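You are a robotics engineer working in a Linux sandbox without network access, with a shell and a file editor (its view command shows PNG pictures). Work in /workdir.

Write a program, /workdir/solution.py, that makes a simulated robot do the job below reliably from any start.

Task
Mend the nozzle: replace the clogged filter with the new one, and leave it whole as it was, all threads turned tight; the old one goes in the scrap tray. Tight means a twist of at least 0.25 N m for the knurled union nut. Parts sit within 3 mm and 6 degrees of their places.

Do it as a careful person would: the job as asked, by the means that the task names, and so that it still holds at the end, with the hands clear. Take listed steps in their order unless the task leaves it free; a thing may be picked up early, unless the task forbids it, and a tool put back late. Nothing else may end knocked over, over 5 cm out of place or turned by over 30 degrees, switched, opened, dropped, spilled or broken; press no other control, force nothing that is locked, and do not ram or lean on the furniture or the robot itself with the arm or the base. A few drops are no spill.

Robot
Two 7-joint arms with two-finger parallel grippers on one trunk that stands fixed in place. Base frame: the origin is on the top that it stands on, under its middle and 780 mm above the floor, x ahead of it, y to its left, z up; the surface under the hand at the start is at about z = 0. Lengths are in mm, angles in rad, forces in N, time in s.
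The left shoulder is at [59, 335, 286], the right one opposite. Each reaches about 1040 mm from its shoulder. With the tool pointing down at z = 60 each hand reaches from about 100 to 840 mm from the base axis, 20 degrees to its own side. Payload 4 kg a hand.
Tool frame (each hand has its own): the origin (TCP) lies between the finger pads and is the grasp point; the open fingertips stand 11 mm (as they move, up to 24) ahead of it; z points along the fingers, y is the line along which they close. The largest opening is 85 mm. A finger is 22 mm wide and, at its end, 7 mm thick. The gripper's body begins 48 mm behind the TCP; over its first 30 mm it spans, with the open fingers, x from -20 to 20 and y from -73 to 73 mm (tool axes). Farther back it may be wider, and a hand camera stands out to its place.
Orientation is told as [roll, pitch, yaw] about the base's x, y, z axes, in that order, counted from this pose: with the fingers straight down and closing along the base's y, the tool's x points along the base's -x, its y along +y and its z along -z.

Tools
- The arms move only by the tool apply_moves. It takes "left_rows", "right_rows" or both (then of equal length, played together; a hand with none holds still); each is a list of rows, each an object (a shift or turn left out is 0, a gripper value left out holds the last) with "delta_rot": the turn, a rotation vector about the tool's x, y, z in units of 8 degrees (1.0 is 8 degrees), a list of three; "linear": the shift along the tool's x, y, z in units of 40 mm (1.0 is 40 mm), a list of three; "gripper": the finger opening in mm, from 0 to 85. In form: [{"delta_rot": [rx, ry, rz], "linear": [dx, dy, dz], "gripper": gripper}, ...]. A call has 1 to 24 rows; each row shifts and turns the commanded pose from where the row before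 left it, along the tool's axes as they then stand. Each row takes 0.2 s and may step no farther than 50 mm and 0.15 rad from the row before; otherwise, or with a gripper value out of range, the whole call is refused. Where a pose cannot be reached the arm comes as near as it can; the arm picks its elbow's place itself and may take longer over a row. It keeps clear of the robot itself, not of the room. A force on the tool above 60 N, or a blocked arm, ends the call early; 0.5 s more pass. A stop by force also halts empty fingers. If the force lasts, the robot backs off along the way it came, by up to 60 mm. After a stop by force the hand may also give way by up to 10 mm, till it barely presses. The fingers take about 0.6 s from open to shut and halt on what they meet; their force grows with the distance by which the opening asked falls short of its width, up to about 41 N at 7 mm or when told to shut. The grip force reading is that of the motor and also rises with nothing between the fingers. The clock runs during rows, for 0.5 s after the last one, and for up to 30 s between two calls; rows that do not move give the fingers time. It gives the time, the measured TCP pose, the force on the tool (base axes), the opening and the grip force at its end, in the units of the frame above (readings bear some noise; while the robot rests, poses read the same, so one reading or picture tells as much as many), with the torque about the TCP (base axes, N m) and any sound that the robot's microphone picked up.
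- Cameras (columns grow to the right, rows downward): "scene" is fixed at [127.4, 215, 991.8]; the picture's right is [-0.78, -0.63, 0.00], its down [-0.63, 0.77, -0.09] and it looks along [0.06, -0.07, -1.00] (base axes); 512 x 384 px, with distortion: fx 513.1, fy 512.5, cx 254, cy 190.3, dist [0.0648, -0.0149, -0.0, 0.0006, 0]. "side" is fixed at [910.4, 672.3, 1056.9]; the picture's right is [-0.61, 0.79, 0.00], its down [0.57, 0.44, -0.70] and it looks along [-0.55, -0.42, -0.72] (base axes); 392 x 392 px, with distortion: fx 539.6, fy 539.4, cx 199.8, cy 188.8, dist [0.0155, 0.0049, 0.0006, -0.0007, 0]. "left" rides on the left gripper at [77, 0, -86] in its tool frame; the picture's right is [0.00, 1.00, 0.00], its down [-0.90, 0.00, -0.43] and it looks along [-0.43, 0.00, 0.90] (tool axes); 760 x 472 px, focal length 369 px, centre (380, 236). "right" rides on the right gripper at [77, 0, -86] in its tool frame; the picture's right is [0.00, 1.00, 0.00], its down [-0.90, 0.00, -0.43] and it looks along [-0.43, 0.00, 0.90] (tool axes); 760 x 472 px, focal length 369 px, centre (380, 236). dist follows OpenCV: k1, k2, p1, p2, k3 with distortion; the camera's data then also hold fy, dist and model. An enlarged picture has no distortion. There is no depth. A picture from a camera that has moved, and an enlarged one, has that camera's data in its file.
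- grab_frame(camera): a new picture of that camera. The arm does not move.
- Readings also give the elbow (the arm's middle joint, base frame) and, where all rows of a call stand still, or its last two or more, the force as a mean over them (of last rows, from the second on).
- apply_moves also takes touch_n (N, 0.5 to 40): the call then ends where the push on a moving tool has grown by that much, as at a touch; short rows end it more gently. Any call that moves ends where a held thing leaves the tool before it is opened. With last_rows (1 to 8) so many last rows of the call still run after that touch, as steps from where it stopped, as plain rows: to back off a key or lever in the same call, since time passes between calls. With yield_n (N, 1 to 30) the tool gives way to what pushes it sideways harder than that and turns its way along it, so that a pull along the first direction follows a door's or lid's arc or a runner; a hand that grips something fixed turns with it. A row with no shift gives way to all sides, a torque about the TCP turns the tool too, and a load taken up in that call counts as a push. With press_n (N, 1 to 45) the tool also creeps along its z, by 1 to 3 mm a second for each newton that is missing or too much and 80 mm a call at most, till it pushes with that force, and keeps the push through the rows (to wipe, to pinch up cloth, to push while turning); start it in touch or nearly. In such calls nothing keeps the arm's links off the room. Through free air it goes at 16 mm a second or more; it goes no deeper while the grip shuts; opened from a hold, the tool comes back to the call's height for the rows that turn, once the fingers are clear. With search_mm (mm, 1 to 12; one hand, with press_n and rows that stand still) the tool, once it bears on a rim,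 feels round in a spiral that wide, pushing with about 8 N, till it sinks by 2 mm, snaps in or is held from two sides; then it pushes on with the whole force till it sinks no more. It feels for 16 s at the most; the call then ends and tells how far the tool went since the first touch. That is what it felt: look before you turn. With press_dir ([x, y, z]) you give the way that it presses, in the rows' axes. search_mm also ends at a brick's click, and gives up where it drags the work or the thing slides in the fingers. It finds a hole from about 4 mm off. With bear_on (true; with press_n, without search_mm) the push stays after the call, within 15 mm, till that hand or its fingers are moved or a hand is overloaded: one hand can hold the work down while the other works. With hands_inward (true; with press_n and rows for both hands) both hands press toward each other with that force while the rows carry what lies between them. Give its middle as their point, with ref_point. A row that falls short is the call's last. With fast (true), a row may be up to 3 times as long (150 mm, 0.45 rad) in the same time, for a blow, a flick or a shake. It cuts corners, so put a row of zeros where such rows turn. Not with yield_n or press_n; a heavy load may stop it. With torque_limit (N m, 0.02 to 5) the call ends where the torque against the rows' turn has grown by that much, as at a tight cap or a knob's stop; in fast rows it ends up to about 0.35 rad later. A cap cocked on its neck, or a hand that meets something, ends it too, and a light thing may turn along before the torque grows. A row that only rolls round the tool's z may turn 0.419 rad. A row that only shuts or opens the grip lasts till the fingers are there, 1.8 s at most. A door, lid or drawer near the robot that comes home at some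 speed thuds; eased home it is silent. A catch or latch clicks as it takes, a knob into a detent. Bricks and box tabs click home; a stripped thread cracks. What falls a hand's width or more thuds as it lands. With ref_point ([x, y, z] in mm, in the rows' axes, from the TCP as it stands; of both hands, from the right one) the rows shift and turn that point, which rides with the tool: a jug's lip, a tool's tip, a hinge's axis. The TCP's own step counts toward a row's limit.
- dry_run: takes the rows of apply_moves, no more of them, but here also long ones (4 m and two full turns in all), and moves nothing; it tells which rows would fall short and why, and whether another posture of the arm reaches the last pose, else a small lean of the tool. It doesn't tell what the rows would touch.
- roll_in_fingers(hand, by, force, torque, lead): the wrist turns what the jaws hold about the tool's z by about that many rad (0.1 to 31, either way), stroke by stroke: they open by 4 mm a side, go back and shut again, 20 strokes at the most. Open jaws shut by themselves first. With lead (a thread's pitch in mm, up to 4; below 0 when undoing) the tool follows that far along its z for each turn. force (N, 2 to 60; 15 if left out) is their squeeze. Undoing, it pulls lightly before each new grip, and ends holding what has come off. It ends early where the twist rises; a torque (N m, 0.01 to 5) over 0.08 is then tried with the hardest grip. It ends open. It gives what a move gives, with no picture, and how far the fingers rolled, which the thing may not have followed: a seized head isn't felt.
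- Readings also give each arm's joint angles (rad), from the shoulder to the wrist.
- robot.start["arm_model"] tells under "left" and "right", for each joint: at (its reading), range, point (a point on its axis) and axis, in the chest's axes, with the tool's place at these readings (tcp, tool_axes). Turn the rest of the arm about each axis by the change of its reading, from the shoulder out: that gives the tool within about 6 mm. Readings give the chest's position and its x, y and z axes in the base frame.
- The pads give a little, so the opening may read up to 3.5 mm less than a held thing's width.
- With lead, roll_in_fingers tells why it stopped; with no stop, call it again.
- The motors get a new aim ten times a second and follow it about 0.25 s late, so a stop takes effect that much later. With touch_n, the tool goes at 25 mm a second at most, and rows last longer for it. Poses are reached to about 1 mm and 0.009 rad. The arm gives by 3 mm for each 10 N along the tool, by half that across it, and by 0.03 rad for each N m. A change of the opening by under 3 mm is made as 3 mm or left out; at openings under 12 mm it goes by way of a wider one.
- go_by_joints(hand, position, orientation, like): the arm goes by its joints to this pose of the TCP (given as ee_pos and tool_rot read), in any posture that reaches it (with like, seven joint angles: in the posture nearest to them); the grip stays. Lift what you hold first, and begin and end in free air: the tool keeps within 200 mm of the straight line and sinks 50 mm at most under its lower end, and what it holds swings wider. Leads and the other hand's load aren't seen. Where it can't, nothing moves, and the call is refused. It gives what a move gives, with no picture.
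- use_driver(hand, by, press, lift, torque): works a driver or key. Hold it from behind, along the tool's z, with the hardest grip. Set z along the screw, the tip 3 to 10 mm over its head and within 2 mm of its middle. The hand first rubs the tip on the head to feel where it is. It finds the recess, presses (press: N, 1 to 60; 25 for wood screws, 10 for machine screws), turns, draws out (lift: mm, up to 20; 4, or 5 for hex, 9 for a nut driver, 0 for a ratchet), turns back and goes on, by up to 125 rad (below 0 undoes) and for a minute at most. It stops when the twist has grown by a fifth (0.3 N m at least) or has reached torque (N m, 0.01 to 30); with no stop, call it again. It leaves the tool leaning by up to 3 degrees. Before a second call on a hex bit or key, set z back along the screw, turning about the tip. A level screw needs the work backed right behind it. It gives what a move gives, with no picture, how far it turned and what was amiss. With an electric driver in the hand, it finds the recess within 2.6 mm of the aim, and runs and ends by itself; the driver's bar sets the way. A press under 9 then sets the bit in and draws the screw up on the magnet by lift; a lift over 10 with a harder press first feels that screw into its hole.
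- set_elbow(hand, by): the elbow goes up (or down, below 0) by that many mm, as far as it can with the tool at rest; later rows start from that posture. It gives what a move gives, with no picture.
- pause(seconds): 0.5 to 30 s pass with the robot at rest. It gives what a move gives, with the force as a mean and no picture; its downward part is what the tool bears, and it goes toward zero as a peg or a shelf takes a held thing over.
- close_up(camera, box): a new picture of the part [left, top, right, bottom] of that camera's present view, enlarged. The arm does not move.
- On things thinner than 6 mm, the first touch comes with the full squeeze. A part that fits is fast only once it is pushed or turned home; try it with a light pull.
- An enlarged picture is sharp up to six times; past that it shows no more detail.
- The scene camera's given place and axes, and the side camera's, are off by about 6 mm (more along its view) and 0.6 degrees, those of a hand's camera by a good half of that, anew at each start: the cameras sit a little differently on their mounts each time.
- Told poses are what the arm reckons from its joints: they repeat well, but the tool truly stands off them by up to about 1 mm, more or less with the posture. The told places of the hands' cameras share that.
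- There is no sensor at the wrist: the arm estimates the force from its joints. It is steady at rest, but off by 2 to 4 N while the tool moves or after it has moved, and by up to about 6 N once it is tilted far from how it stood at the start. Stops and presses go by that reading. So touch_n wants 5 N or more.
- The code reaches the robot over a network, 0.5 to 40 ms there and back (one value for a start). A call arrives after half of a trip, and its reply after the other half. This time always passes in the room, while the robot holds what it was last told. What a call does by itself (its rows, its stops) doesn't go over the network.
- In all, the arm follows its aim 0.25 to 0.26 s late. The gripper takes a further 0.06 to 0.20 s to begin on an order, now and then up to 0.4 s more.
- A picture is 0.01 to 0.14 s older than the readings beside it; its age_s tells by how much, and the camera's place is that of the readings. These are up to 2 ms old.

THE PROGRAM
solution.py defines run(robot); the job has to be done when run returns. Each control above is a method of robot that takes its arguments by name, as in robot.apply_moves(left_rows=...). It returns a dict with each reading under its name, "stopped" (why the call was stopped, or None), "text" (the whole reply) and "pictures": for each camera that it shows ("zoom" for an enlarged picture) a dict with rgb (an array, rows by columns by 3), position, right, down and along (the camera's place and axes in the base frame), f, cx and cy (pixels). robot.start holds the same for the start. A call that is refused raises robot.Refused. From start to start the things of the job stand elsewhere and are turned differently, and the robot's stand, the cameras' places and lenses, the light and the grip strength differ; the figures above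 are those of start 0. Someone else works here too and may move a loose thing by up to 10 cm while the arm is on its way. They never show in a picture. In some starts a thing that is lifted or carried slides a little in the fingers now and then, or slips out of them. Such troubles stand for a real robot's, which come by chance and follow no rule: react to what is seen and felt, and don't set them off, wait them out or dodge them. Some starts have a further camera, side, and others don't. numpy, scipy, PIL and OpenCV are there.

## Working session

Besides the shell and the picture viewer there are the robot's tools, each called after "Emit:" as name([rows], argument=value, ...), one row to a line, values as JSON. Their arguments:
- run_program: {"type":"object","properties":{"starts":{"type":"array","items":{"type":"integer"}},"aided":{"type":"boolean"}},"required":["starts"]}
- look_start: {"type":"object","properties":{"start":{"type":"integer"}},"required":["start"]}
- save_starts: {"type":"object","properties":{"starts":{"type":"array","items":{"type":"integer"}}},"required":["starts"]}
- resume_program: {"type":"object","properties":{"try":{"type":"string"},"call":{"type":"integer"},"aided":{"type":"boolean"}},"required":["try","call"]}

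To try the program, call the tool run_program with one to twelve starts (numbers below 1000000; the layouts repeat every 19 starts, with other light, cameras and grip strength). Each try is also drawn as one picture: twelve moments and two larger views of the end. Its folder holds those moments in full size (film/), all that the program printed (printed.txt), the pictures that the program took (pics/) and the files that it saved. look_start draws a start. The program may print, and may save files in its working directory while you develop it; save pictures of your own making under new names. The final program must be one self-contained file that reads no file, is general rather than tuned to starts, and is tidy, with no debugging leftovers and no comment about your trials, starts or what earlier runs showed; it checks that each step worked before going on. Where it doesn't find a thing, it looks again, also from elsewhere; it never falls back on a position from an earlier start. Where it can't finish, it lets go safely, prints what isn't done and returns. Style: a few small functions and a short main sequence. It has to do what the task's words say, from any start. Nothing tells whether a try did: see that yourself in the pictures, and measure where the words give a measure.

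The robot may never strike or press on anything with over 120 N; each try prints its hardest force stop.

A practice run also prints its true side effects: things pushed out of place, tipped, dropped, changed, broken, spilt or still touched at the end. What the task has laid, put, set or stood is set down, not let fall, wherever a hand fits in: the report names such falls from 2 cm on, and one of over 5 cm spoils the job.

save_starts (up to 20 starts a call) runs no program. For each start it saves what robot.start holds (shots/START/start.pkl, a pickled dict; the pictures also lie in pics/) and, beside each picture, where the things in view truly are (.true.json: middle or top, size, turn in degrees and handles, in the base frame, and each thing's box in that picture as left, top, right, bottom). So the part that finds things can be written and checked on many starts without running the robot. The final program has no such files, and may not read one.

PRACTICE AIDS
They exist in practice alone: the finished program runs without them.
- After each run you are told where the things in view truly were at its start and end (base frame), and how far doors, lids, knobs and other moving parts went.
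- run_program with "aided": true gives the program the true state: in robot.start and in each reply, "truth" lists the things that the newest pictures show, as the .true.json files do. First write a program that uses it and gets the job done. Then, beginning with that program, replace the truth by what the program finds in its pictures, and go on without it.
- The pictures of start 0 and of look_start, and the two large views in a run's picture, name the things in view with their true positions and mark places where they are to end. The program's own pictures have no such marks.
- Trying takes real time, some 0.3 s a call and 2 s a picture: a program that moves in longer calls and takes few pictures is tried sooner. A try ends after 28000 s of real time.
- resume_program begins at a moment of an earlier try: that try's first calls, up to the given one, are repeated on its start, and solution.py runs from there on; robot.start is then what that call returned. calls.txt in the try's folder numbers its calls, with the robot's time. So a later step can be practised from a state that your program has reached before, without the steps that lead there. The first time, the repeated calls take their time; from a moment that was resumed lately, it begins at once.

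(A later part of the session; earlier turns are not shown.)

Emit:
run_program(starts=[20,21,22,23,24,25,26,28,29,31], aided=true)

```text
start 20: the program ran to its end; ended at 333 s after 192 calls; force stops 0; side effects: none; picture: runs/013_start20/film.png
truly, at the start (base frame, mm): nozzle holder middle [253.0, 266.0, 32.0], turned -73.0 degrees; new filter middle [248.0, 410.0, 27.0], turned -103.0 degrees; nozzle tip middle [253.0, 266.0, 93.0], turned -73.0 degrees; knurled union nut middle [253.0, 266.0, 65.0], turned -73.0 degrees; scrap tray top [353.0, 422.0, 4.0], turned -104.0 degrees; second near bristle tips middle [464.0, 12.0, 147.0], slid to -0.0 (shut 0.0, open 28.0); first near bristle tips middle [464.0, 44.0, 147.0], slid to -0.0 (shut 0.0, open 28.0); near nipper jaw middle [507.0, 18.0, 171.0], turned to 7.0 degrees (shut 0.0, open 7.0); far nipper jaw middle [517.0, 18.0, 171.0], turned to 7.0 degrees (shut 0.0, open 7.0); first left bristle tips middle [483.0, 69.0, 148.0], slid to -0.0 (shut 0.0, open 28.0); second near bristle tuft middle [464.0, 12.0, 115.0], turned to -0.0 degrees (shut 0.0, open 50.0); first near bristle tuft middle [464.0, 44.0, 115.0], turned to 0.0 degrees (shut 0.0, open 50.0); second left bristle tips middle [517.0, 65.0, 148.0], slid to -0.0 (shut 0.0, open 28.0); first left bristle tuft middle [483.0, 69.0, 116.0], turned to 0.0 degrees (shut 0.0, open 50.0); first far bristle tips middle [546.0, 50.0, 148.0], slid to -0.0 (shut 0.0, open 28.0); second far bristle tips middle [552.0, 19.0, 148.0], slid to -0.0 (shut 0.0, open 28.0)
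truly, at the end (base frame, mm): nozzle holder middle [253.0, 266.0, 32.0], turned -73.0 degrees; new filter middle [253.0, 266.0, 71.0], turned -148.0 degrees; nozzle tip middle [254.0, 266.0, 93.0], turned -118.0 degrees; knurled union nut middle [253.0, 266.0, 65.0], turned 140.0 degrees; clogged filter middle [353.0, 424.0, 27.0], turned -43.0 degrees; scrap tray top [353.0, 422.0, 4.0], turned -104.0 degrees; air hose middle [439.0, -283.0, 82.0]; pressure knob middle [350.0, -580.0, 112.0], turned to 200.0 degrees (shut 0.0, open 280.0); good bin middle [360.0, 560.0, 30.0], turned -88.0 degrees; finished component middle [401.0, -257.0, 27.0], turned -90.0 degrees; terminal block middle [456.0, -343.0, 7.0], turned -82.0 degrees; terminal block middle [474.0, -364.0, 7.0], turned -72.0 degrees; finished component middle [444.0, -256.0, 27.0], turned -91.0 degrees; reject bin middle [360.0, 690.0, 30.0], turned -90.0 degrees; air hose middle [537.0, -312.0, 34.0]; finished component middle [401.0, -224.0, 27.0], turned -91.0 degrees
truly, parts that move: second near bristle tips slides from 0 (shut) to 28 (open) mm: -0 at the start, -0 to -0 on the way, -0 at the end; first near bristle tips slides from 0 (shut) to 28 (open) mm: -0 at the start, -0 to -0 on the way, -0 at the end; near nipper jaw turns from 0 (shut) to 7 (open) degrees: 7 at the start, 7 to 7 on the way, 7 at the end; far nipper jaw turns from 0 (shut) to 7 (open) degrees: 7 at the start, 7 to 7 on the way, 7 at the end; first left bristle tips slides from 0 (shut) to 28 (open) mm: -0 at the start, -0 to -0 on the way, -0 at the end; second near bristle tuft turns from 0 (shut) to 50 (open) degrees: -0 at the start, -0 to -0 on the way, -0 at the end; first near bristle tuft turns from 0 (shut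) to 50 (open) degrees: 0 at the start, 0 to 0 on the way, 0 at the end; second left bristle tips slides from 0 (shut) to 28 (open) mm: -0 at the start, -0 to -0 on the way, -0 at the end
The nozzle is mended.

start 21: the program ran to its end; ended at 323 s after 190 calls; force stops 0; side effects: none; picture: runs/013_start21/film.png
truly, at the start (base frame, mm): nozzle holder middle [222.0, -28.0, 32.0], turned -111.0 degrees; new filter middle [189.0, 188.0, 27.0], turned -71.0 degrees; nozzle tip middle [222.0, -28.0, 93.0], turned -111.0 degrees; knurled union nut middle [222.0, -28.0, 65.0], turned -111.0 degrees; scrap tray top [310.0, 141.0, 4.0], turned -77.0 degrees; near nipper jaw middle [457.0, -232.0, 171.0], turned to 7.0 degrees (shut 0.0, open 7.0); far nipper jaw middle [467.0, -232.0, 171.0], turned to 7.0 degrees (shut 0.0, open 7.0); first left bristle tips middle [433.0, -181.0, 148.0], slid to -0.0 (shut 0.0, open 28.0); second left bristle tips middle [467.0, -185.0, 148.0], slid to -0.0 (shut 0.0, open 28.0); first near bristle tips middle [414.0, -206.0, 147.0], slid to -0.0 (shut 0.0, open 28.0); first far bristle tips middle [496.0, -200.0, 148.0], slid to -0.0 (shut 0.0, open 28.0); second near bristle tips middle [414.0, -238.0, 147.0], slid to -0.0 (shut 0.0, open 28.0); second far bristle tips middle [502.0, -231.0, 148.0], slid to -0.0 (shut 0.0, open 28.0); first left bristle tuft middle [433.0, -181.0, 116.0], turned to 0.0 degrees (shut 0.0, open 50.0); first near bristle tuft middle [414.0, -206.0, 115.0], turned to 0.0 degrees (shut 0.0, open 50.0); first far bristle tuft middle [496.0, -200.0, 115.0], turned to -0.0 degrees (shut 0.0, open 50.0)
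truly, at the end (base frame, mm): nozzle holder middle [222.0, -28.0, 32.0], turned -111.0 degrees; new filter middle [222.0, -28.0, 71.0], turned -117.0 degrees; nozzle tip middle [222.0, -28.0, 93.0], turned -81.0 degrees; knurled union nut middle [222.0, -28.0, 65.0], turned -166.0 degrees; clogged filter middle [315.0, 143.0, 27.0], turned -67.0 degrees; scrap tray top [310.0, 141.0, 4.0], turned -77.0 degrees; near nipper jaw middle [457.0, -232.0, 171.0], turned to 7.0 degrees (shut 0.0, open 7.0); far nipper jaw middle [467.0, -232.0, 171.0], turned to 7.0 degrees (shut 0.0, open 7.0); second near bristle tips middle [414.0, -238.0, 147.0], slid to -0.0 (shut 0.0, open 28.0); first near bristle tips middle [414.0, -206.0, 147.0], slid to -0.0 (shut 0.0, open 28.0); second near bristle tuft middle [414.0, -238.0, 115.0], turned to -0.0 degrees (shut 0.0, open 50.0); second far bristle tips middle [502.0, -231.0, 148.0], slid to -0.0 (shut 0.0, open 28.0); first left bristle tips middle [433.0, -181.0, 148.0], slid to -0.0 (shut 0.0, open 28.0); first near bristle tuft middle [414.0, -206.0, 115.0], turned to 0.0 degrees (shut 0.0, open 50.0); first far bristle tips middle [496.0, -200.0, 148.0], slid to -0.0 (shut 0.0, open 28.0); second left bristle tips middle [467.0, -185.0, 148.0], slid to -0.0 (shut 0.0, open 28.0)
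truly, parts that move: near nipper jaw turns from 0 (shut) to 7 (open) degrees: 7 at the start, 7 to 7 on the way, 7 at the end; far nipper jaw turns from 0 (shut) to 7 (open) degrees: 7 at the start, 7 to 7 on the way, 7 at the end; first left bristle tips slides from 0 (shut) to 28 (open) mm: -0 at the start, -0 to -0 on the way, -0 at the end; second left bristle tips slides from 0 (shut) to 28 (open) mm: -0 at the start, -0 to -0 on the way, -0 at the end; first near bristle tips slides from 0 (shut) to 28 (open) mm: -0 at the start, -0 to -0 on the way, -0 at the end; first far bristle tips slides from 0 (shut) to 28 (open) mm: -0 at the start, -0 to -0 on the way, -0 at the end; second near bristle tips slides from 0 (shut) to 28 (open) mm: -0 at the start, -0 to -0 on the way, -0 at the end; second far bristle tips slides from 0 (shut) to 28 (open) mm: -0 at the start, -0 to -0 on the way, -0 at the end
The nozzle is mended.

start 22: the program ran to its end; ended at 317 s after 199 calls; force stops 0; side effects: none; picture: runs/013_start22/film.png
truly, at the start (base frame, mm): nozzle holder middle [209.0, 241.0, 32.0], turned -115.0 degrees; new filter middle [215.0, 418.0, 27.0], turned -58.0 degrees; nozzle tip middle [209.0, 241.0, 93.0], turned -115.0 degrees; knurled union nut middle [209.0, 241.0, 65.0], turned -115.0 degrees; scrap tray top [344.0, 358.0, 4.0], turned -95.0 degrees; first near bristle tips middle [464.0, 44.0, 147.0], slid to -0.0 (shut 0.0, open 28.0); second near bristle tips middle [464.0, 12.0, 147.0], slid to -0.0 (shut 0.0, open 28.0); near nipper jaw middle [507.0, 18.0, 171.0], turned to 7.0 degrees (shut 0.0, open 7.0); first left bristle tips middle [483.0, 69.0, 148.0], slid to -0.0 (shut 0.0, open 28.0);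 far nipper jaw middle [517.0, 18.0, 171.0], turned to 7.0 degrees (shut 0.0, open 7.0); second left bristle tips middle [517.0, 65.0, 148.0], slid to -0.0 (shut 0.0, open 28.0); first near bristle tuft middle [464.0, 44.0, 115.0], turned to 0.0 degrees (shut 0.0, open 50.0); second near bristle tuft middle [464.0, 12.0, 115.0], turned to -0.0 degrees (shut 0.0, open 50.0); first left bristle tuft middle [483.0, 69.0, 116.0], turned to 0.0 degrees (shut 0.0, open 50.0); first far bristle tips middle [546.0, 50.0, 148.0], slid to -0.0 (shut 0.0, open 28.0); second far bristle tips middle [552.0, 19.0, 148.0], slid to -0.0 (shut 0.0, open 28.0)
truly, at the end (base frame, mm): nozzle holder middle [209.0, 241.0, 32.0], turned -115.0 degrees; new filter middle [209.0, 241.0, 71.0], turned -58.0 degrees; nozzle tip middle [208.0, 241.0, 93.0], turned -123.0 degrees; knurled union nut middle [209.0, 241.0, 65.0], turned 107.0 degrees; clogged filter middle [344.0, 362.0, 27.0], turned -145.0 degrees; scrap tray top [344.0, 358.0, 4.0], turned -95.0 degrees; air hose middle [439.0, -283.0, 82.0]; pressure knob middle [350.0, -580.0, 112.0], turned to 200.0 degrees (shut 0.0, open 280.0); good bin middle [360.0, 560.0, 30.0], turned -88.0 degrees; finished component middle [401.0, -257.0, 27.0], turned -90.0 degrees; terminal block middle [456.0, -344.0, 7.0], turned -82.0 degrees; terminal block middle [474.0, -364.0, 7.0], turned -72.0 degrees; finished component middle [444.0, -257.0, 27.0], turned -91.0 degrees; reject bin middle [360.0, 690.0, 30.0], turned -90.0 degrees; air hose middle [537.0, -312.0, 34.0]; finished component middle [401.0, -224.0, 27.0], turned -91.0 degrees
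truly, parts that move: first near bristle tips slides from 0 (shut) to 28 (open) mm: -0 at the start, -0 to -0 on the way, -0 at the end; second near bristle tips slides from 0 (shut) to 28 (open) mm: -0 at the start, -0 to -0 on the way, -0 at the end; near nipper jaw turns from 0 (shut) to 7 (open) degrees: 7 at the start, 7 to 7 on the way, 7 at the end; first left bristle tips slides from 0 (shut) to 28 (open) mm: -0 at the start, -0 to -0 on the way, -0 at the end; far nipper jaw turns from 0 (shut) to 7 (open) degrees: 7 at the start, 7 to 7 on the way, 7 at the end; second left bristle tips slides from 0 (shut) to 28 (open) mm: -0 at the start, -0 to -0 on the way, -0 at the end; first near bristle tuft turns from 0 (shut) to 50 (open) degrees: 0 at the start, 0 to 0 on the way, 0 at the end; second near bristle tuft turns from 0 (shut) to 50 (open) degrees: -0 at the start, -0 to -0 on the way, -0 at the end
The nozzle tip slipped out of the fingers; trying again.
The nozzle is mended.

start 23: the program ran to its end; ended at 287 s after 181 calls; force stops 0; side effects: none; picture: runs/013_start23/film.png
truly, at the start (base frame, mm): nozzle holder middle [193.0, 190.0, 32.0], turned -133.0 degrees; new filter middle [215.0, 355.0, 27.0], turned -81.0 degrees; nozzle tip middle [193.0, 190.0, 93.0], turned -133.0 degrees; knurled union nut middle [193.0, 190.0, 65.0], turned -133.0 degrees; scrap tray top [335.0, 286.0, 4.0], turned 86.0 degrees; first left bristle tips middle [483.0, -31.0, 148.0], slid to -0.0 (shut 0.0, open 28.0); first near bristle tips middle [464.0, -56.0, 147.0], slid to -0.0 (shut 0.0, open 28.0); second near bristle tips middle [464.0, -88.0, 147.0], slid to -0.0 (shut 0.0, open 28.0); near nipper jaw middle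 [507.0, -82.0, 171.0], turned to 7.0 degrees (shut 0.0, open 7.0); second left bristle tips middle [517.0, -35.0, 148.0], slid to -0.0 (shut 0.0, open 28.0); first left bristle tuft middle [483.0, -31.0, 116.0], turned to 0.0 degrees (shut 0.0, open 50.0); far nipper jaw middle [517.0, -82.0, 171.0], turned to 7.0 degrees (shut 0.0, open 7.0); first near bristle tuft middle [464.0, -56.0, 115.0], turned to 0.0 degrees (shut 0.0, open 50.0); second near bristle tuft middle [464.0, -88.0, 115.0], turned to -0.0 degrees (shut 0.0, open 50.0); second left bristle tuft middle [517.0, -35.0, 116.0], turned to 0.0 degrees (shut 0.0, open 50.0); first far bristle tips middle [546.0, -50.0, 148.0], slid to -0.0 (shut 0.0, open 28.0)
truly, at the end (base frame, mm): nozzle holder middle [193.0, 190.0, 32.0], turned -133.0 degrees; new filter middle [193.0, 190.0, 71.0], turned -81.0 degrees; nozzle tip middle [193.0, 191.0, 93.0], turned -105.0 degrees; knurled union nut middle [193.0, 190.0, 65.0], turned 150.0 degrees; clogged filter middle [333.0, 286.0, 27.0], turned -133.0 degrees; scrap tray top [335.0, 286.0, 4.0], turned 86.0 degrees; air hose middle [439.0, -383.0, 82.0]; finished component middle [401.0, -357.0, 27.0], turned -90.0 degrees; finished component middle [444.0, -357.0, 27.0], turned -91.0 degrees; finished component middle [401.0, -324.0, 27.0], turned -91.0 degrees; finished component middle [358.0, -291.0, 27.0], turned -88.0 degrees; finished component middle [444.0, -291.0, 27.0], turned -88.0 degrees; reject bin middle [360.0, 590.0, 30.0], turned -90.0 degrees; upper front blister tray middle [336.0, -291.0, 26.0], turned -90.0 degrees; finished component middle [401.0, -258.0, 27.0], turned -89.0 degrees; air hose middle [537.0, -412.0, 34.0]
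truly, parts that move: first left bristle tips slides from 0 (shut) to 28 (open) mm: -0 at the start, -0 to -0 on the way, -0 at the end; first near bristle tips slides from 0 (shut) to 28 (open) mm: -0 at the start, -0 to -0 on the way, -0 at the end; second near bristle tips slides from 0 (shut) to 28 (open) mm: -0 at the start, -0 to -0 on the way, -0 at the end; near nipper jaw turns from 0 (shut) to 7 (open) degrees: 7 at the start, 7 to 7 on the way, 7 at the end; second left bristle tips slides from 0 (shut) to 28 (open) mm: -0 at the start, -0 to -0 on the way, -0 at the end; first left bristle tuft turns from 0 (shut) to 50 (open) degrees: 0 at the start, 0 to 0 on the way, 0 at the end; far nipper jaw turns from 0 (shut) to 7 (open) degrees: 7 at the start, 7 to 7 on the way, 7 at the end; first near bristle tuft turns from 0 (shut) to 50 (open) degrees: 0 at the start, 0 to 0 on the way, 0 at the end
The nozzle is mended.

start 24: the program ran to its end; ended at 336 s after 201 calls; force stops 0; side effects: none; picture: runs/013_start24/film.png
truly, at the start (base frame, mm): nozzle holder middle [242.0, 254.0, 32.0], turned -39.0 degrees; new filter middle [211.0, 400.0, 27.0], turned -68.0 degrees; nozzle tip middle [242.0, 254.0, 93.0], turned -39.0 degrees; knurled union nut middle [242.0, 254.0, 65.0], turned -39.0 degrees; scrap tray top [347.0, 408.0, 4.0], turned -83.0 degrees; first near bristle tips middle [464.0, 44.0, 147.0], slid to -0.0 (shut 0.0, open 28.0); second near bristle tips middle [464.0, 12.0, 147.0], slid to -0.0 (shut 0.0, open 28.0); near nipper jaw middle [507.0, 18.0, 171.0], turned to 7.0 degrees (shut 0.0, open 7.0); far nipper jaw middle [517.0, 18.0, 171.0], turned to 7.0 degrees (shut 0.0, open 7.0); first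 left bristle tips middle [483.0, 69.0, 148.0], slid to -0.0 (shut 0.0, open 28.0); first near bristle tuft middle [464.0, 44.0, 115.0], turned to 0.0 degrees (shut 0.0, open 50.0); second near bristle tuft middle [464.0, 12.0, 115.0], turned to -0.0 degrees (shut 0.0, open 50.0); second left bristle tips middle [517.0, 65.0, 148.0], slid to -0.0 (shut 0.0, open 28.0); first left bristle tuft middle [483.0, 69.0, 116.0], turned to 0.0 degrees (shut 0.0, open 50.0); first far bristle tips middle [546.0, 50.0, 148.0], slid to -0.0 (shut 0.0, open 28.0); second far bristle tips middle [552.0, 19.0, 148.0], slid to -0.0 (shut 0.0, open 28.0)
truly, at the end (base frame, mm): nozzle holder middle [241.0, 254.0, 32.0], turned -42.0 degrees; new filter middle [242.0, 254.0, 71.0], turned -71.0 degrees; nozzle tip middle [242.0, 254.0, 93.0], turned -13.0 degrees; knurled union nut middle [241.0, 254.0, 65.0], turned -126.0 degrees; clogged filter middle [346.0, 408.0, 27.0], turned 6.0 degrees; scrap tray top [347.0, 408.0, 4.0], turned -83.0 degrees; air hose middle [439.0, -283.0, 82.0]; pressure knob middle [350.0, -580.0, 112.0], turned to 200.0 degrees (shut 0.0, open 280.0); good bin middle [360.0, 560.0, 30.0], turned -88.0 degrees; finished component middle [401.0, -257.0, 27.0], turned -90.0 degrees; terminal block middle [456.0, -344.0, 7.0], turned -82.0 degrees; terminal block middle [474.0, -364.0, 7.0], turned -72.0 degrees; finished component middle [444.0, -257.0, 27.0], turned -91.0 degrees; air hose middle [537.0, -312.0, 34.0]; reject bin middle [360.0, 690.0, 30.0], turned -90.0 degrees; finished component middle [401.0, -224.0, 27.0], turned -91.0 degrees
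truly, parts that move: first near bristle tips slides from 0 (shut) to 28 (open) mm: -0 at the start, -0 to -0 on the way, -0 at the end; second near bristle tips slides from 0 (shut) to 28 (open) mm: -0 at the start, -0 to -0 on the way, -0 at the end; near nipper jaw turns from 0 (shut) to 7 (open) degrees: 7 at the start, 7 to 7 on the way, 7 at the end; far nipper jaw turns from 0 (shut) to 7 (open) degrees: 7 at the start, 7 to 7 on the way, 7 at the end; first left bristle tips slides from 0 (shut) to 28 (open) mm: -0 at the start, -0 to -0 on the way, -0 at the end; first near bristle tuft turns from 0 (shut) to 50 (open) degrees: 0 at the start, 0 to 0 on the way, 0 at the end; second near bristle tuft turns from 0 (shut) to 50 (open) degrees: -0 at the start, -0 to -0 on the way, -0 at the end; second left bristle tips slides from 0 (shut) to 28 (open) mm: -0 at the start, -0 to -0 on the way, -0 at the end
The nozzle is mended.

start 25: the program ran to its end; ended at 330 s after 200 calls; force stops 0; side effects: none; picture: runs/013_start25/film.png
truly, at the start (base frame, mm): nozzle holder middle [257.0, 264.0, 32.0], turned -78.0 degrees; new filter middle [183.0, 550.0, 27.0], turned -100.0 degrees; nozzle tip middle [257.0, 264.0, 93.0], turned -78.0 degrees; knurled union nut middle [257.0, 264.0, 65.0], turned -78.0 degrees; scrap tray top [310.0, 520.0, 4.0], turned -73.0 degrees; near nipper jaw middle [457.0, 118.0, 171.0], turned to 7.0 degrees (shut 0.0, open 7.0); second near bristle tips middle [414.0, 112.0, 147.0], slid to -0.0 (shut 0.0, open 28.0); far nipper jaw middle [467.0, 118.0, 171.0], turned to 7.0 degrees (shut 0.0, open 7.0); first near bristle tips middle [414.0, 144.0, 147.0], slid to -0.0 (shut 0.0, open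 28.0); second near bristle tuft middle [414.0, 112.0, 115.0], turned to -0.0 degrees (shut 0.0, open 50.0); first left bristle tips middle [433.0, 169.0, 148.0], slid to -0.0 (shut 0.0, open 28.0); first near bristle tuft middle [414.0, 144.0, 115.0], turned to 0.0 degrees (shut 0.0, open 50.0); second far bristle tips middle [502.0, 119.0, 148.0], slid to -0.0 (shut 0.0, open 28.0); second left bristle tips middle [467.0, 165.0, 148.0], slid to -0.0 (shut 0.0, open 28.0); first far bristle tips middle [496.0, 150.0, 148.0], slid to -0.0 (shut 0.0, open 28.0); first left bristle tuft middle [433.0, 169.0, 116.0], turned to 0.0 degrees (shut 0.0, open 50.0)
truly, at the end (base frame, mm): nozzle holder middle [256.0, 263.0, 32.0], turned -79.0 degrees; new filter middle [256.0, 263.0, 71.0], turned -176.0 degrees; nozzle tip middle [256.0, 264.0, 93.0], turned -62.0 degrees; knurled union nut middle [256.0, 263.0, 65.0], turned -161.0 degrees; clogged filter middle [312.0, 522.0, 27.0], turned -34.0 degrees; scrap tray top [310.0, 520.0, 4.0], turned -73.0 degrees; pressure knob middle [300.0, -480.0, 112.0], turned to 200.0 degrees (shut 0.0, open 280.0); good bin middle [310.0, 660.0, 30.0], turned -88.0 degrees; air hose middle [389.0, -183.0, 82.0]; orange tray middle [310.0, 520.0, 14.0], turned -73.0 degrees; filter stand middle [183.0, 550.0, 7.0], turned -100.0 degrees; air valve middle [300.0, -603.0, 100.0], turned to 90.0 degrees (shut 0.0, open 90.0); terminal block middle [424.0, -264.0, 7.0], turned -72.0 degrees; terminal block middle [406.0, -244.0, 7.0], turned -82.0 degrees; air hose middle [487.0, -212.0, 34.0]; reject bin middle [310.0, 790.0, 30.0], turned -90.0 degrees
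truly, parts that move: near nipper jaw turns from 0 (shut) to 7 (open) degrees: 7 at the start, 7 to 7 on the way, 7 at the end; second near bristle tips slides from 0 (shut) to 28 (open) mm: -0 at the start, -0 to -0 on the way, -0 at the end; far nipper jaw turns from 0 (shut) to 7 (open) degrees: 7 at the start, 7 to 7 on the way, 7 at the end; first near bristle tips slides from 0 (shut) to 28 (open) mm: -0 at the start, -0 to -0 on the way, -0 at the end; second near bristle tuft turns from 0 (shut) to 50 (open) degrees: -0 at the start, -0 to -0 on the way, -0 at the end; first left bristle tips slides from 0 (shut) to 28 (open) mm: -0 at the start, -0 to -0 on the way, -0 at the end; first near bristle tuft turns from 0 (shut) to 50 (open) degrees: 0 at the start, 0 to 0 on the way, 0 at the end; second far bristle tips slides from 0 (shut) to 28 (open) mm: -0 at the start, -0 to -0 on the way, -0 at the end
The nozzle is mended.

start 26: the program ran to its end; ended at 318 s after 199 calls; force stops 0; side effects: none; picture: runs/013_start26/film.png
truly, at the start (base frame, mm): nozzle holder middle [234.0, 23.0, 32.0], turned -158.0 degrees; new filter middle [246.0, 237.0, 27.0], turned -106.0 degrees; nozzle tip middle [234.0, 23.0, 93.0], turned -158.0 degrees; knurled union nut middle [234.0, 23.0, 65.0], turned -158.0 degrees; scrap tray top [353.0, 178.0, 4.0], turned -77.0 degrees; first left bristle tips middle [483.0, -131.0, 148.0], slid to -0.0 (shut 0.0, open 28.0); first near bristle tips middle [464.0, -156.0, 147.0], slid to -0.0 (shut 0.0, open 28.0); second near bristle tips middle [464.0, -188.0, 147.0], slid to -0.0 (shut 0.0, open 28.0); second left bristle tips middle [517.0, -135.0, 148.0], slid to -0.0 (shut 0.0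, open 28.0); first left bristle tuft middle [483.0, -131.0, 116.0], turned to 0.0 degrees (shut 0.0, open 50.0); near nipper jaw middle [507.0, -182.0, 171.0], turned to 7.0 degrees (shut 0.0, open 7.0); first near bristle tuft middle [464.0, -156.0, 115.0], turned to 0.0 degrees (shut 0.0, open 50.0); far nipper jaw middle [517.0, -182.0, 171.0], turned to 7.0 degrees (shut 0.0, open 7.0); second left bristle tuft middle [517.0, -135.0, 116.0], turned to 0.0 degrees (shut 0.0, open 50.0); second near bristle tuft middle [464.0, -188.0, 115.0], turned to -0.0 degrees (shut 0.0, open 50.0); first far bristle tips middle [546.0, -150.0, 148.0], slid to -0.0 (shut 0.0, open 28.0)
truly, at the end (base frame, mm): nozzle holder middle [234.0, 23.0, 32.0], turned -158.0 degrees; new filter middle [234.0, 23.0, 71.0], turned -106.0 degrees; nozzle tip middle [235.0, 23.0, 93.0], turned -103.0 degrees; knurled union nut middle [234.0, 23.0, 65.0], turned 155.0 degrees; clogged filter middle [351.0, 178.0, 27.0], turned -158.0 degrees; scrap tray top [353.0, 178.0, 4.0], turned -77.0 degrees; air hose middle [439.0, -483.0, 82.0]; second near bristle tips middle [464.0, -188.0, 147.0], slid to -0.0 (shut 0.0, open 28.0); near nipper jaw middle [507.0, -182.0, 171.0], turned to 7.0 degrees (shut 0.0, open 7.0); far nipper jaw middle [517.0, -182.0, 171.0], turned to 7.0 degrees (shut 0.0, open 7.0); finished component middle [401.0, -358.0, 27.0], turned -89.0 degrees; second near bristle tuft middle [464.0, -188.0, 115.0], turned to -0.0 degrees (shut 0.0, open 50.0); finished component middle [358.0, -391.0, 27.0], turned -88.0 degrees; finished component middle [401.0, -424.0, 27.0], turned -91.0 degrees; finished component middle [444.0, -391.0, 27.0], turned -88.0 degrees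; finished component middle [444.0, -358.0, 27.0], turned -89.0 degrees
truly, parts that move: first left bristle tips slides from 0 (shut) to 28 (open) mm: -0 at the start, -0 to -0 on the way, -0 at the end; first near bristle tips slides from 0 (shut) to 28 (open) mm: -0 at the start, -0 to -0 on the way, -0 at the end; second near bristle tips slides from 0 (shut) to 28 (open) mm: -0 at the start, -0 to -0 on the way, -0 at the end; second left bristle tips slides from 0 (shut) to 28 (open) mm: -0 at the start, -0 to -0 on the way, -0 at the end; first left bristle tuft turns from 0 (shut) to 50 (open) degrees: 0 at the start, 0 to 0 on the way, 0 at the end; near nipper jaw turns from 0 (shut) to 7 (open) degrees: 7 at the start, 7 to 7 on the way, 7 at the end; first near bristle tuft turns from 0 (shut) to 50 (open) degrees: 0 at the start, 0 to 0 on the way, 0 at the end; far nipper jaw turns from 0 (shut) to 7 (open) degrees: 7 at the start, 7 to 7 on the way, 7 at the end
The nozzle tip slipped out of the fingers; trying again.
The nozzle is mended.

start 28: the program ran to its end; ended at 189 s after 116 calls; force stops 0; side effects: none; picture: runs/013_start28/film.png
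truly, at the start (base frame, mm): nozzle holder middle [158.0, 19.0, 32.0], turned -151.0 degrees; new filter middle [242.0, 191.0, 27.0], turned -87.0 degrees; nozzle tip middle [158.0, 19.0, 93.0], turned -151.0 degrees; knurled union nut middle [158.0, 19.0, 65.0], turned -151.0 degrees; scrap tray top [357.0, 164.0, 4.0], turned 77.0 degrees; first left bristle tips middle [483.0, -131.0, 148.0], slid to -0.0 (shut 0.0, open 28.0); first near bristle tips middle [464.0, -156.0, 147.0], slid to -0.0 (shut 0.0, open 28.0); near nipper jaw middle [507.0, -182.0, 171.0], turned to 7.0 degrees (shut 0.0, open 7.0); second near bristle tips middle [464.0, -188.0, 147.0], slid to -0.0 (shut 0.0, open 28.0); second left bristle tips middle [517.0, -135.0, 148.0], slid to -0.0 (shut 0.0, open 28.0); far nipper jaw middle [517.0, -182.0, 171.0], turned to 7.0 degrees (shut 0.0, open 7.0); parts scale tare button middle [514.0, 395.0, 19.0], slid to -0.0 (shut 0.0, open 2.0); first left bristle tuft middle [483.0, -131.0, 116.0], turned to 0.0 degrees (shut 0.0, open 50.0); first near bristle tuft middle [464.0, -156.0, 115.0], turned to 0.0 degrees (shut 0.0, open 50.0); first far bristle tips middle [546.0, -150.0, 148.0], slid to -0.0 (shut 0.0, open 28.0); reject bin middle [360.0, 490.0, 30.0], turned -90.0 degrees
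truly, at the end (base frame, mm): nozzle holder middle [134.0, 3.0, 32.0], turned -78.0 degrees; new filter middle [242.0, 191.0, 27.0], turned -87.0 degrees; nozzle tip middle [135.0, 3.0, 93.0], turned -78.0 degrees; knurled union nut middle [134.0, 3.0, 73.0], turned -137.0 degrees; scrap tray top [357.0, 164.0, 4.0], turned 77.0 degrees; air hose middle [439.0, -483.0, 82.0]; second near bristle tips middle [464.0, -188.0, 147.0], slid to -0.0 (shut 0.0, open 28.0); near nipper jaw middle [507.0, -182.0, 171.0], turned to 7.0 degrees (shut 0.0, open 7.0); far nipper jaw middle [517.0, -182.0, 171.0], turned to 7.0 degrees (shut 0.0, open 7.0); finished component middle [401.0, -358.0, 27.0], turned -89.0 degrees; second near bristle tuft middle [464.0, -188.0, 115.0], turned to -0.0 degrees (shut 0.0, open 50.0); finished component middle [358.0, -391.0, 27.0], turned -88.0 degrees; finished component middle [401.0, -424.0, 27.0], turned -91.0 degrees; finished component middle [444.0, -391.0, 27.0], turned -88.0 degrees; finished component middle [444.0, -358.0, 27.0], turned -89.0 degrees; finished component middle [401.0, -325.0, 27.0], turned -90.0 degrees
truly, parts that move: first left bristle tips slides from 0 (shut) to 28 (open) mm: -0 at the start, -0 to -0 on the way, -0 at the end; first near bristle tips slides from 0 (shut) to 28 (open) mm: -0 at the start, -0 to -0 on the way, -0 at the end; near nipper jaw turns from 0 (shut) to 7 (open) degrees: 7 at the start, 7 to 7 on the way, 7 at the end; second near bristle tips slides from 0 (shut) to 28 (open) mm: -0 at the start, -0 to -0 on the way, -0 at the end; second left bristle tips slides from 0 (shut) to 28 (open) mm: -0 at the start, -0 to -0 on the way, -0 at the end; far nipper jaw turns from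 0 (shut) to 7 (open) degrees: 7 at the start, 7 to 7 on the way, 7 at the end; parts scale tare button slides from 0 (shut) to 2 (open) mm: -0 at the start, -0 to -0 on the way, -0 at the end; first left bristle tuft turns from 0 (shut) to 50 (open) degrees: 0 at the start, 0 to 0 on the way, 0 at the end
The nozzle tip slipped out of the fingers; trying again.
Stopped: row 1 steps farther than a row can; nothing moved. Not done: take off the tip with the nut; put the clogged filter in the scrap tray; put in the new filter; put the tip back; tighten the union nut.

start 29: the program ran to its end; ended at 305 s after 187 calls; force stops 0; side effects: none; picture: runs/013_start29/film.png
truly, at the start (base frame, mm): nozzle holder middle [297.0, 432.0, 32.0], turned -67.0 degrees; new filter middle [211.0, 628.0, 27.0], turned -119.0 degrees; nozzle tip middle [297.0, 432.0, 93.0], turned -67.0 degrees; knurled union nut middle [297.0, 432.0, 65.0], turned -67.0 degrees; scrap tray top [357.0, 597.0, 4.0], turned -74.0 degrees; air hose middle [439.0, -83.0, 82.0]; second near bristle tips middle [464.0, 212.0, 147.0], slid to -0.0 (shut 0.0, open 28.0); near nipper jaw middle [507.0, 218.0, 171.0], turned to 7.0 degrees (shut 0.0, open 7.0); far nipper jaw middle [517.0, 218.0, 171.0], turned to 7.0 degrees (shut 0.0, open 7.0); finished component middle [358.0, 9.0, 27.0], turned -88.0 degrees; finished component middle [401.0, -24.0, 27.0], turned -91.0 degrees; finished component middle [401.0, 42.0, 27.0], turned -89.0 degrees; second near bristle tuft middle [464.0, 212.0, 115.0], turned to -0.0 degrees (shut 0.0, open 50.0); first near bristle tips middle [464.0, 244.0, 147.0], slid to -0.0 (shut 0.0, open 28.0); upper front blister tray middle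 [337.0, 9.0, 26.0], turned -90.0 degrees; finished component middle [444.0, 9.0, 27.0], turned -88.0 degrees
truly, at the end (base frame, mm): nozzle holder middle [297.0, 432.0, 32.0], turned -67.0 degrees; new filter middle [297.0, 432.0, 71.0], turned -154.0 degrees; nozzle tip middle [297.0, 432.0, 93.0], turned -34.0 degrees; knurled union nut middle [297.0, 432.0, 65.0], turned -146.0 degrees; clogged filter middle [355.0, 598.0, 27.0], turned -51.0 degrees; scrap tray top [357.0, 597.0, 4.0], turned -74.0 degrees; pressure knob middle [350.0, -380.0, 112.0], turned to 200.0 degrees (shut 0.0, open 280.0); air valve middle [350.0, -503.0, 100.0], turned to 90.0 degrees (shut 0.0, open 90.0); filter stand middle [211.0, 628.0, 7.0], turned -119.0 degrees; orange tray middle [357.0, 597.0, 14.0], turned -74.0 degrees; good bin middle [360.0, 760.0, 30.0], turned -88.0 degrees; pliers middle [217.0, -382.0, 8.0], turned -86.0 degrees; dusting brush middle [570.0, -500.0, 8.0], turned 5.0 degrees; air hose middle [439.0, -83.0, 82.0]; raw component middle [468.0, 487.0, 7.0], turned -83.0 degrees; ink pad middle [510.0, 645.0, 8.0], turned -90.0 degrees
truly, parts that move: second near bristle tips slides from 0 (shut) to 28 (open) mm: -0 at the start, -0 to -0 on the way, -0 at the end; near nipper jaw turns from 0 (shut) to 7 (open) degrees: 7 at the start, 7 to 7 on the way, 7 at the end; far nipper jaw turns from 0 (shut) to 7 (open) degrees: 7 at the start, 7 to 7 on the way, 7 at the end; second near bristle tuft turns from 0 (shut) to 50 (open) degrees: -0 at the start, -0 to -0 on the way, -0 at the end; first near bristle tips slides from 0 (shut) to 28 (open) mm: -0 at the start, -0 to -0 on the way, -0 at the end; first left bristle tips slides from 0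 (shut) to 28 (open) mm: -0 at the start, -0 to -0 on the way, -0 at the end; second left bristle tips slides from 0 (shut) to 28 (open) mm: -0 at the start, -0 to -0 on the way, -0 at the end; first left bristle tuft turns from 0 (shut) to 50 (open) degrees: 0 at the start, 0 to 0 on the way, 0 at the end
The nozzle is mended.

start 31: the program ran to its end; ended at 317 s after 192 calls; force stops 0; side effects: none; picture: runs/013_start31/film.png
truly, at the start (base frame, mm): nozzle holder middle [206.0, -68.0, 32.0], turned -136.0 degrees; new filter middle [195.0, 187.0, 27.0], turned -80.0 degrees; nozzle tip middle [206.0, -68.0, 93.0], turned -136.0 degrees; knurled union nut middle [206.0, -68.0, 65.0], turned -136.0 degrees; scrap tray top [292.0, 168.0, 4.0], turned -91.0 degrees; near nipper jaw middle [457.0, -232.0, 171.0], turned to 7.0 degrees (shut 0.0, open 7.0); far nipper jaw middle [467.0, -232.0, 171.0], turned to 7.0 degrees (shut 0.0, open 7.0); first left bristle tips middle [433.0, -181.0, 148.0], slid to -0.0 (shut 0.0, open 28.0); second left bristle tips middle [467.0, -185.0, 148.0], slid to -0.0 (shut 0.0, open 28.0); first near bristle tips middle [414.0, -206.0, 147.0], slid to -0.0 (shut 0.0, open 28.0); second near bristle tips middle [414.0, -238.0, 147.0], slid to -0.0 (shut 0.0, open 28.0); first far bristle tips middle [496.0, -200.0, 148.0], slid to -0.0 (shut 0.0, open 28.0); second far bristle tips middle [502.0, -231.0, 148.0], slid to -0.0 (shut 0.0, open 28.0); first left bristle tuft middle [433.0, -181.0, 116.0], turned to 0.0 degrees (shut 0.0, open 50.0); second left bristle tuft middle [467.0, -185.0, 116.0], turned to 0.0 degrees (shut 0.0, open 50.0); first near bristle tuft middle [414.0, -206.0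, 115.0], turned to 0.0 degrees (shut 0.0, open 50.0)
truly, at the end (base frame, mm): nozzle holder middle [206.0, -68.0, 32.0], turned -136.0 degrees; new filter middle [206.0, -68.0, 71.0], turned -110.0 degrees; nozzle tip middle [206.0, -68.0, 93.0], turned -91.0 degrees; knurled union nut middle [206.0, -68.0, 65.0], turned 150.0 degrees; clogged filter middle [295.0, 170.0, 27.0], turned -106.0 degrees; scrap tray top [292.0, 168.0, 4.0], turned -91.0 degrees; near nipper jaw middle [457.0, -232.0, 171.0], turned to 7.0 degrees (shut 0.0, open 7.0); far nipper jaw middle [467.0, -232.0, 171.0], turned to 7.0 degrees (shut 0.0, open 7.0); second near bristle tips middle [414.0, -238.0, 147.0], slid to -0.0 (shut 0.0, open 28.0); first near bristle tips middle [414.0, -206.0, 147.0], slid to -0.0 (shut 0.0, open 28.0); second near bristle tuft middle [414.0, -238.0, 115.0], turned to -0.0 degrees (shut 0.0, open 50.0); second far bristle tips middle [502.0, -231.0, 148.0], slid to -0.0 (shut 0.0, open 28.0); first left bristle tips middle [433.0, -181.0, 148.0], slid to -0.0 (shut 0.0, open 28.0); first near bristle tuft middle [414.0, -206.0, 115.0], turned to 0.0 degrees (shut 0.0, open 50.0); first far bristle tips middle [496.0, -200.0, 148.0], slid to -0.0 (shut 0.0, open 28.0); second left bristle tips middle [467.0, -185.0, 148.0], slid to -0.0 (shut 0.0, open 28.0)
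truly, parts that move: near nipper jaw turns from 0 (shut) to 7 (open) degrees: 7 at the start, 7 to 7 on the way, 7 at the end; far nipper jaw turns from 0 (shut) to 7 (open) degrees: 7 at the start, 7 to 7 on the way, 7 at the end; first left bristle tips slides from 0 (shut) to 28 (open) mm: -0 at the start, -0 to -0 on the way, -0 at the end; second left bristle tips slides from 0 (shut) to 28 (open) mm: -0 at the start, -0 to -0 on the way, -0 at the end; first near bristle tips slides from 0 (shut) to 28 (open) mm: -0 at the start, -0 to -0 on the way, -0 at the end; second near bristle tips slides from 0 (shut) to 28 (open) mm: -0 at the start, -0 to -0 on the way, -0 at the end; first far bristle tips slides from 0 (shut) to 28 (open) mm: -0 at the start, -0 to -0 on the way, -0 at the end; second far bristle tips slides from 0 (shut) to 28 (open) mm: -0 at the start, -0 to -0 on the way, -0 at the end
The nozzle is mended.
```

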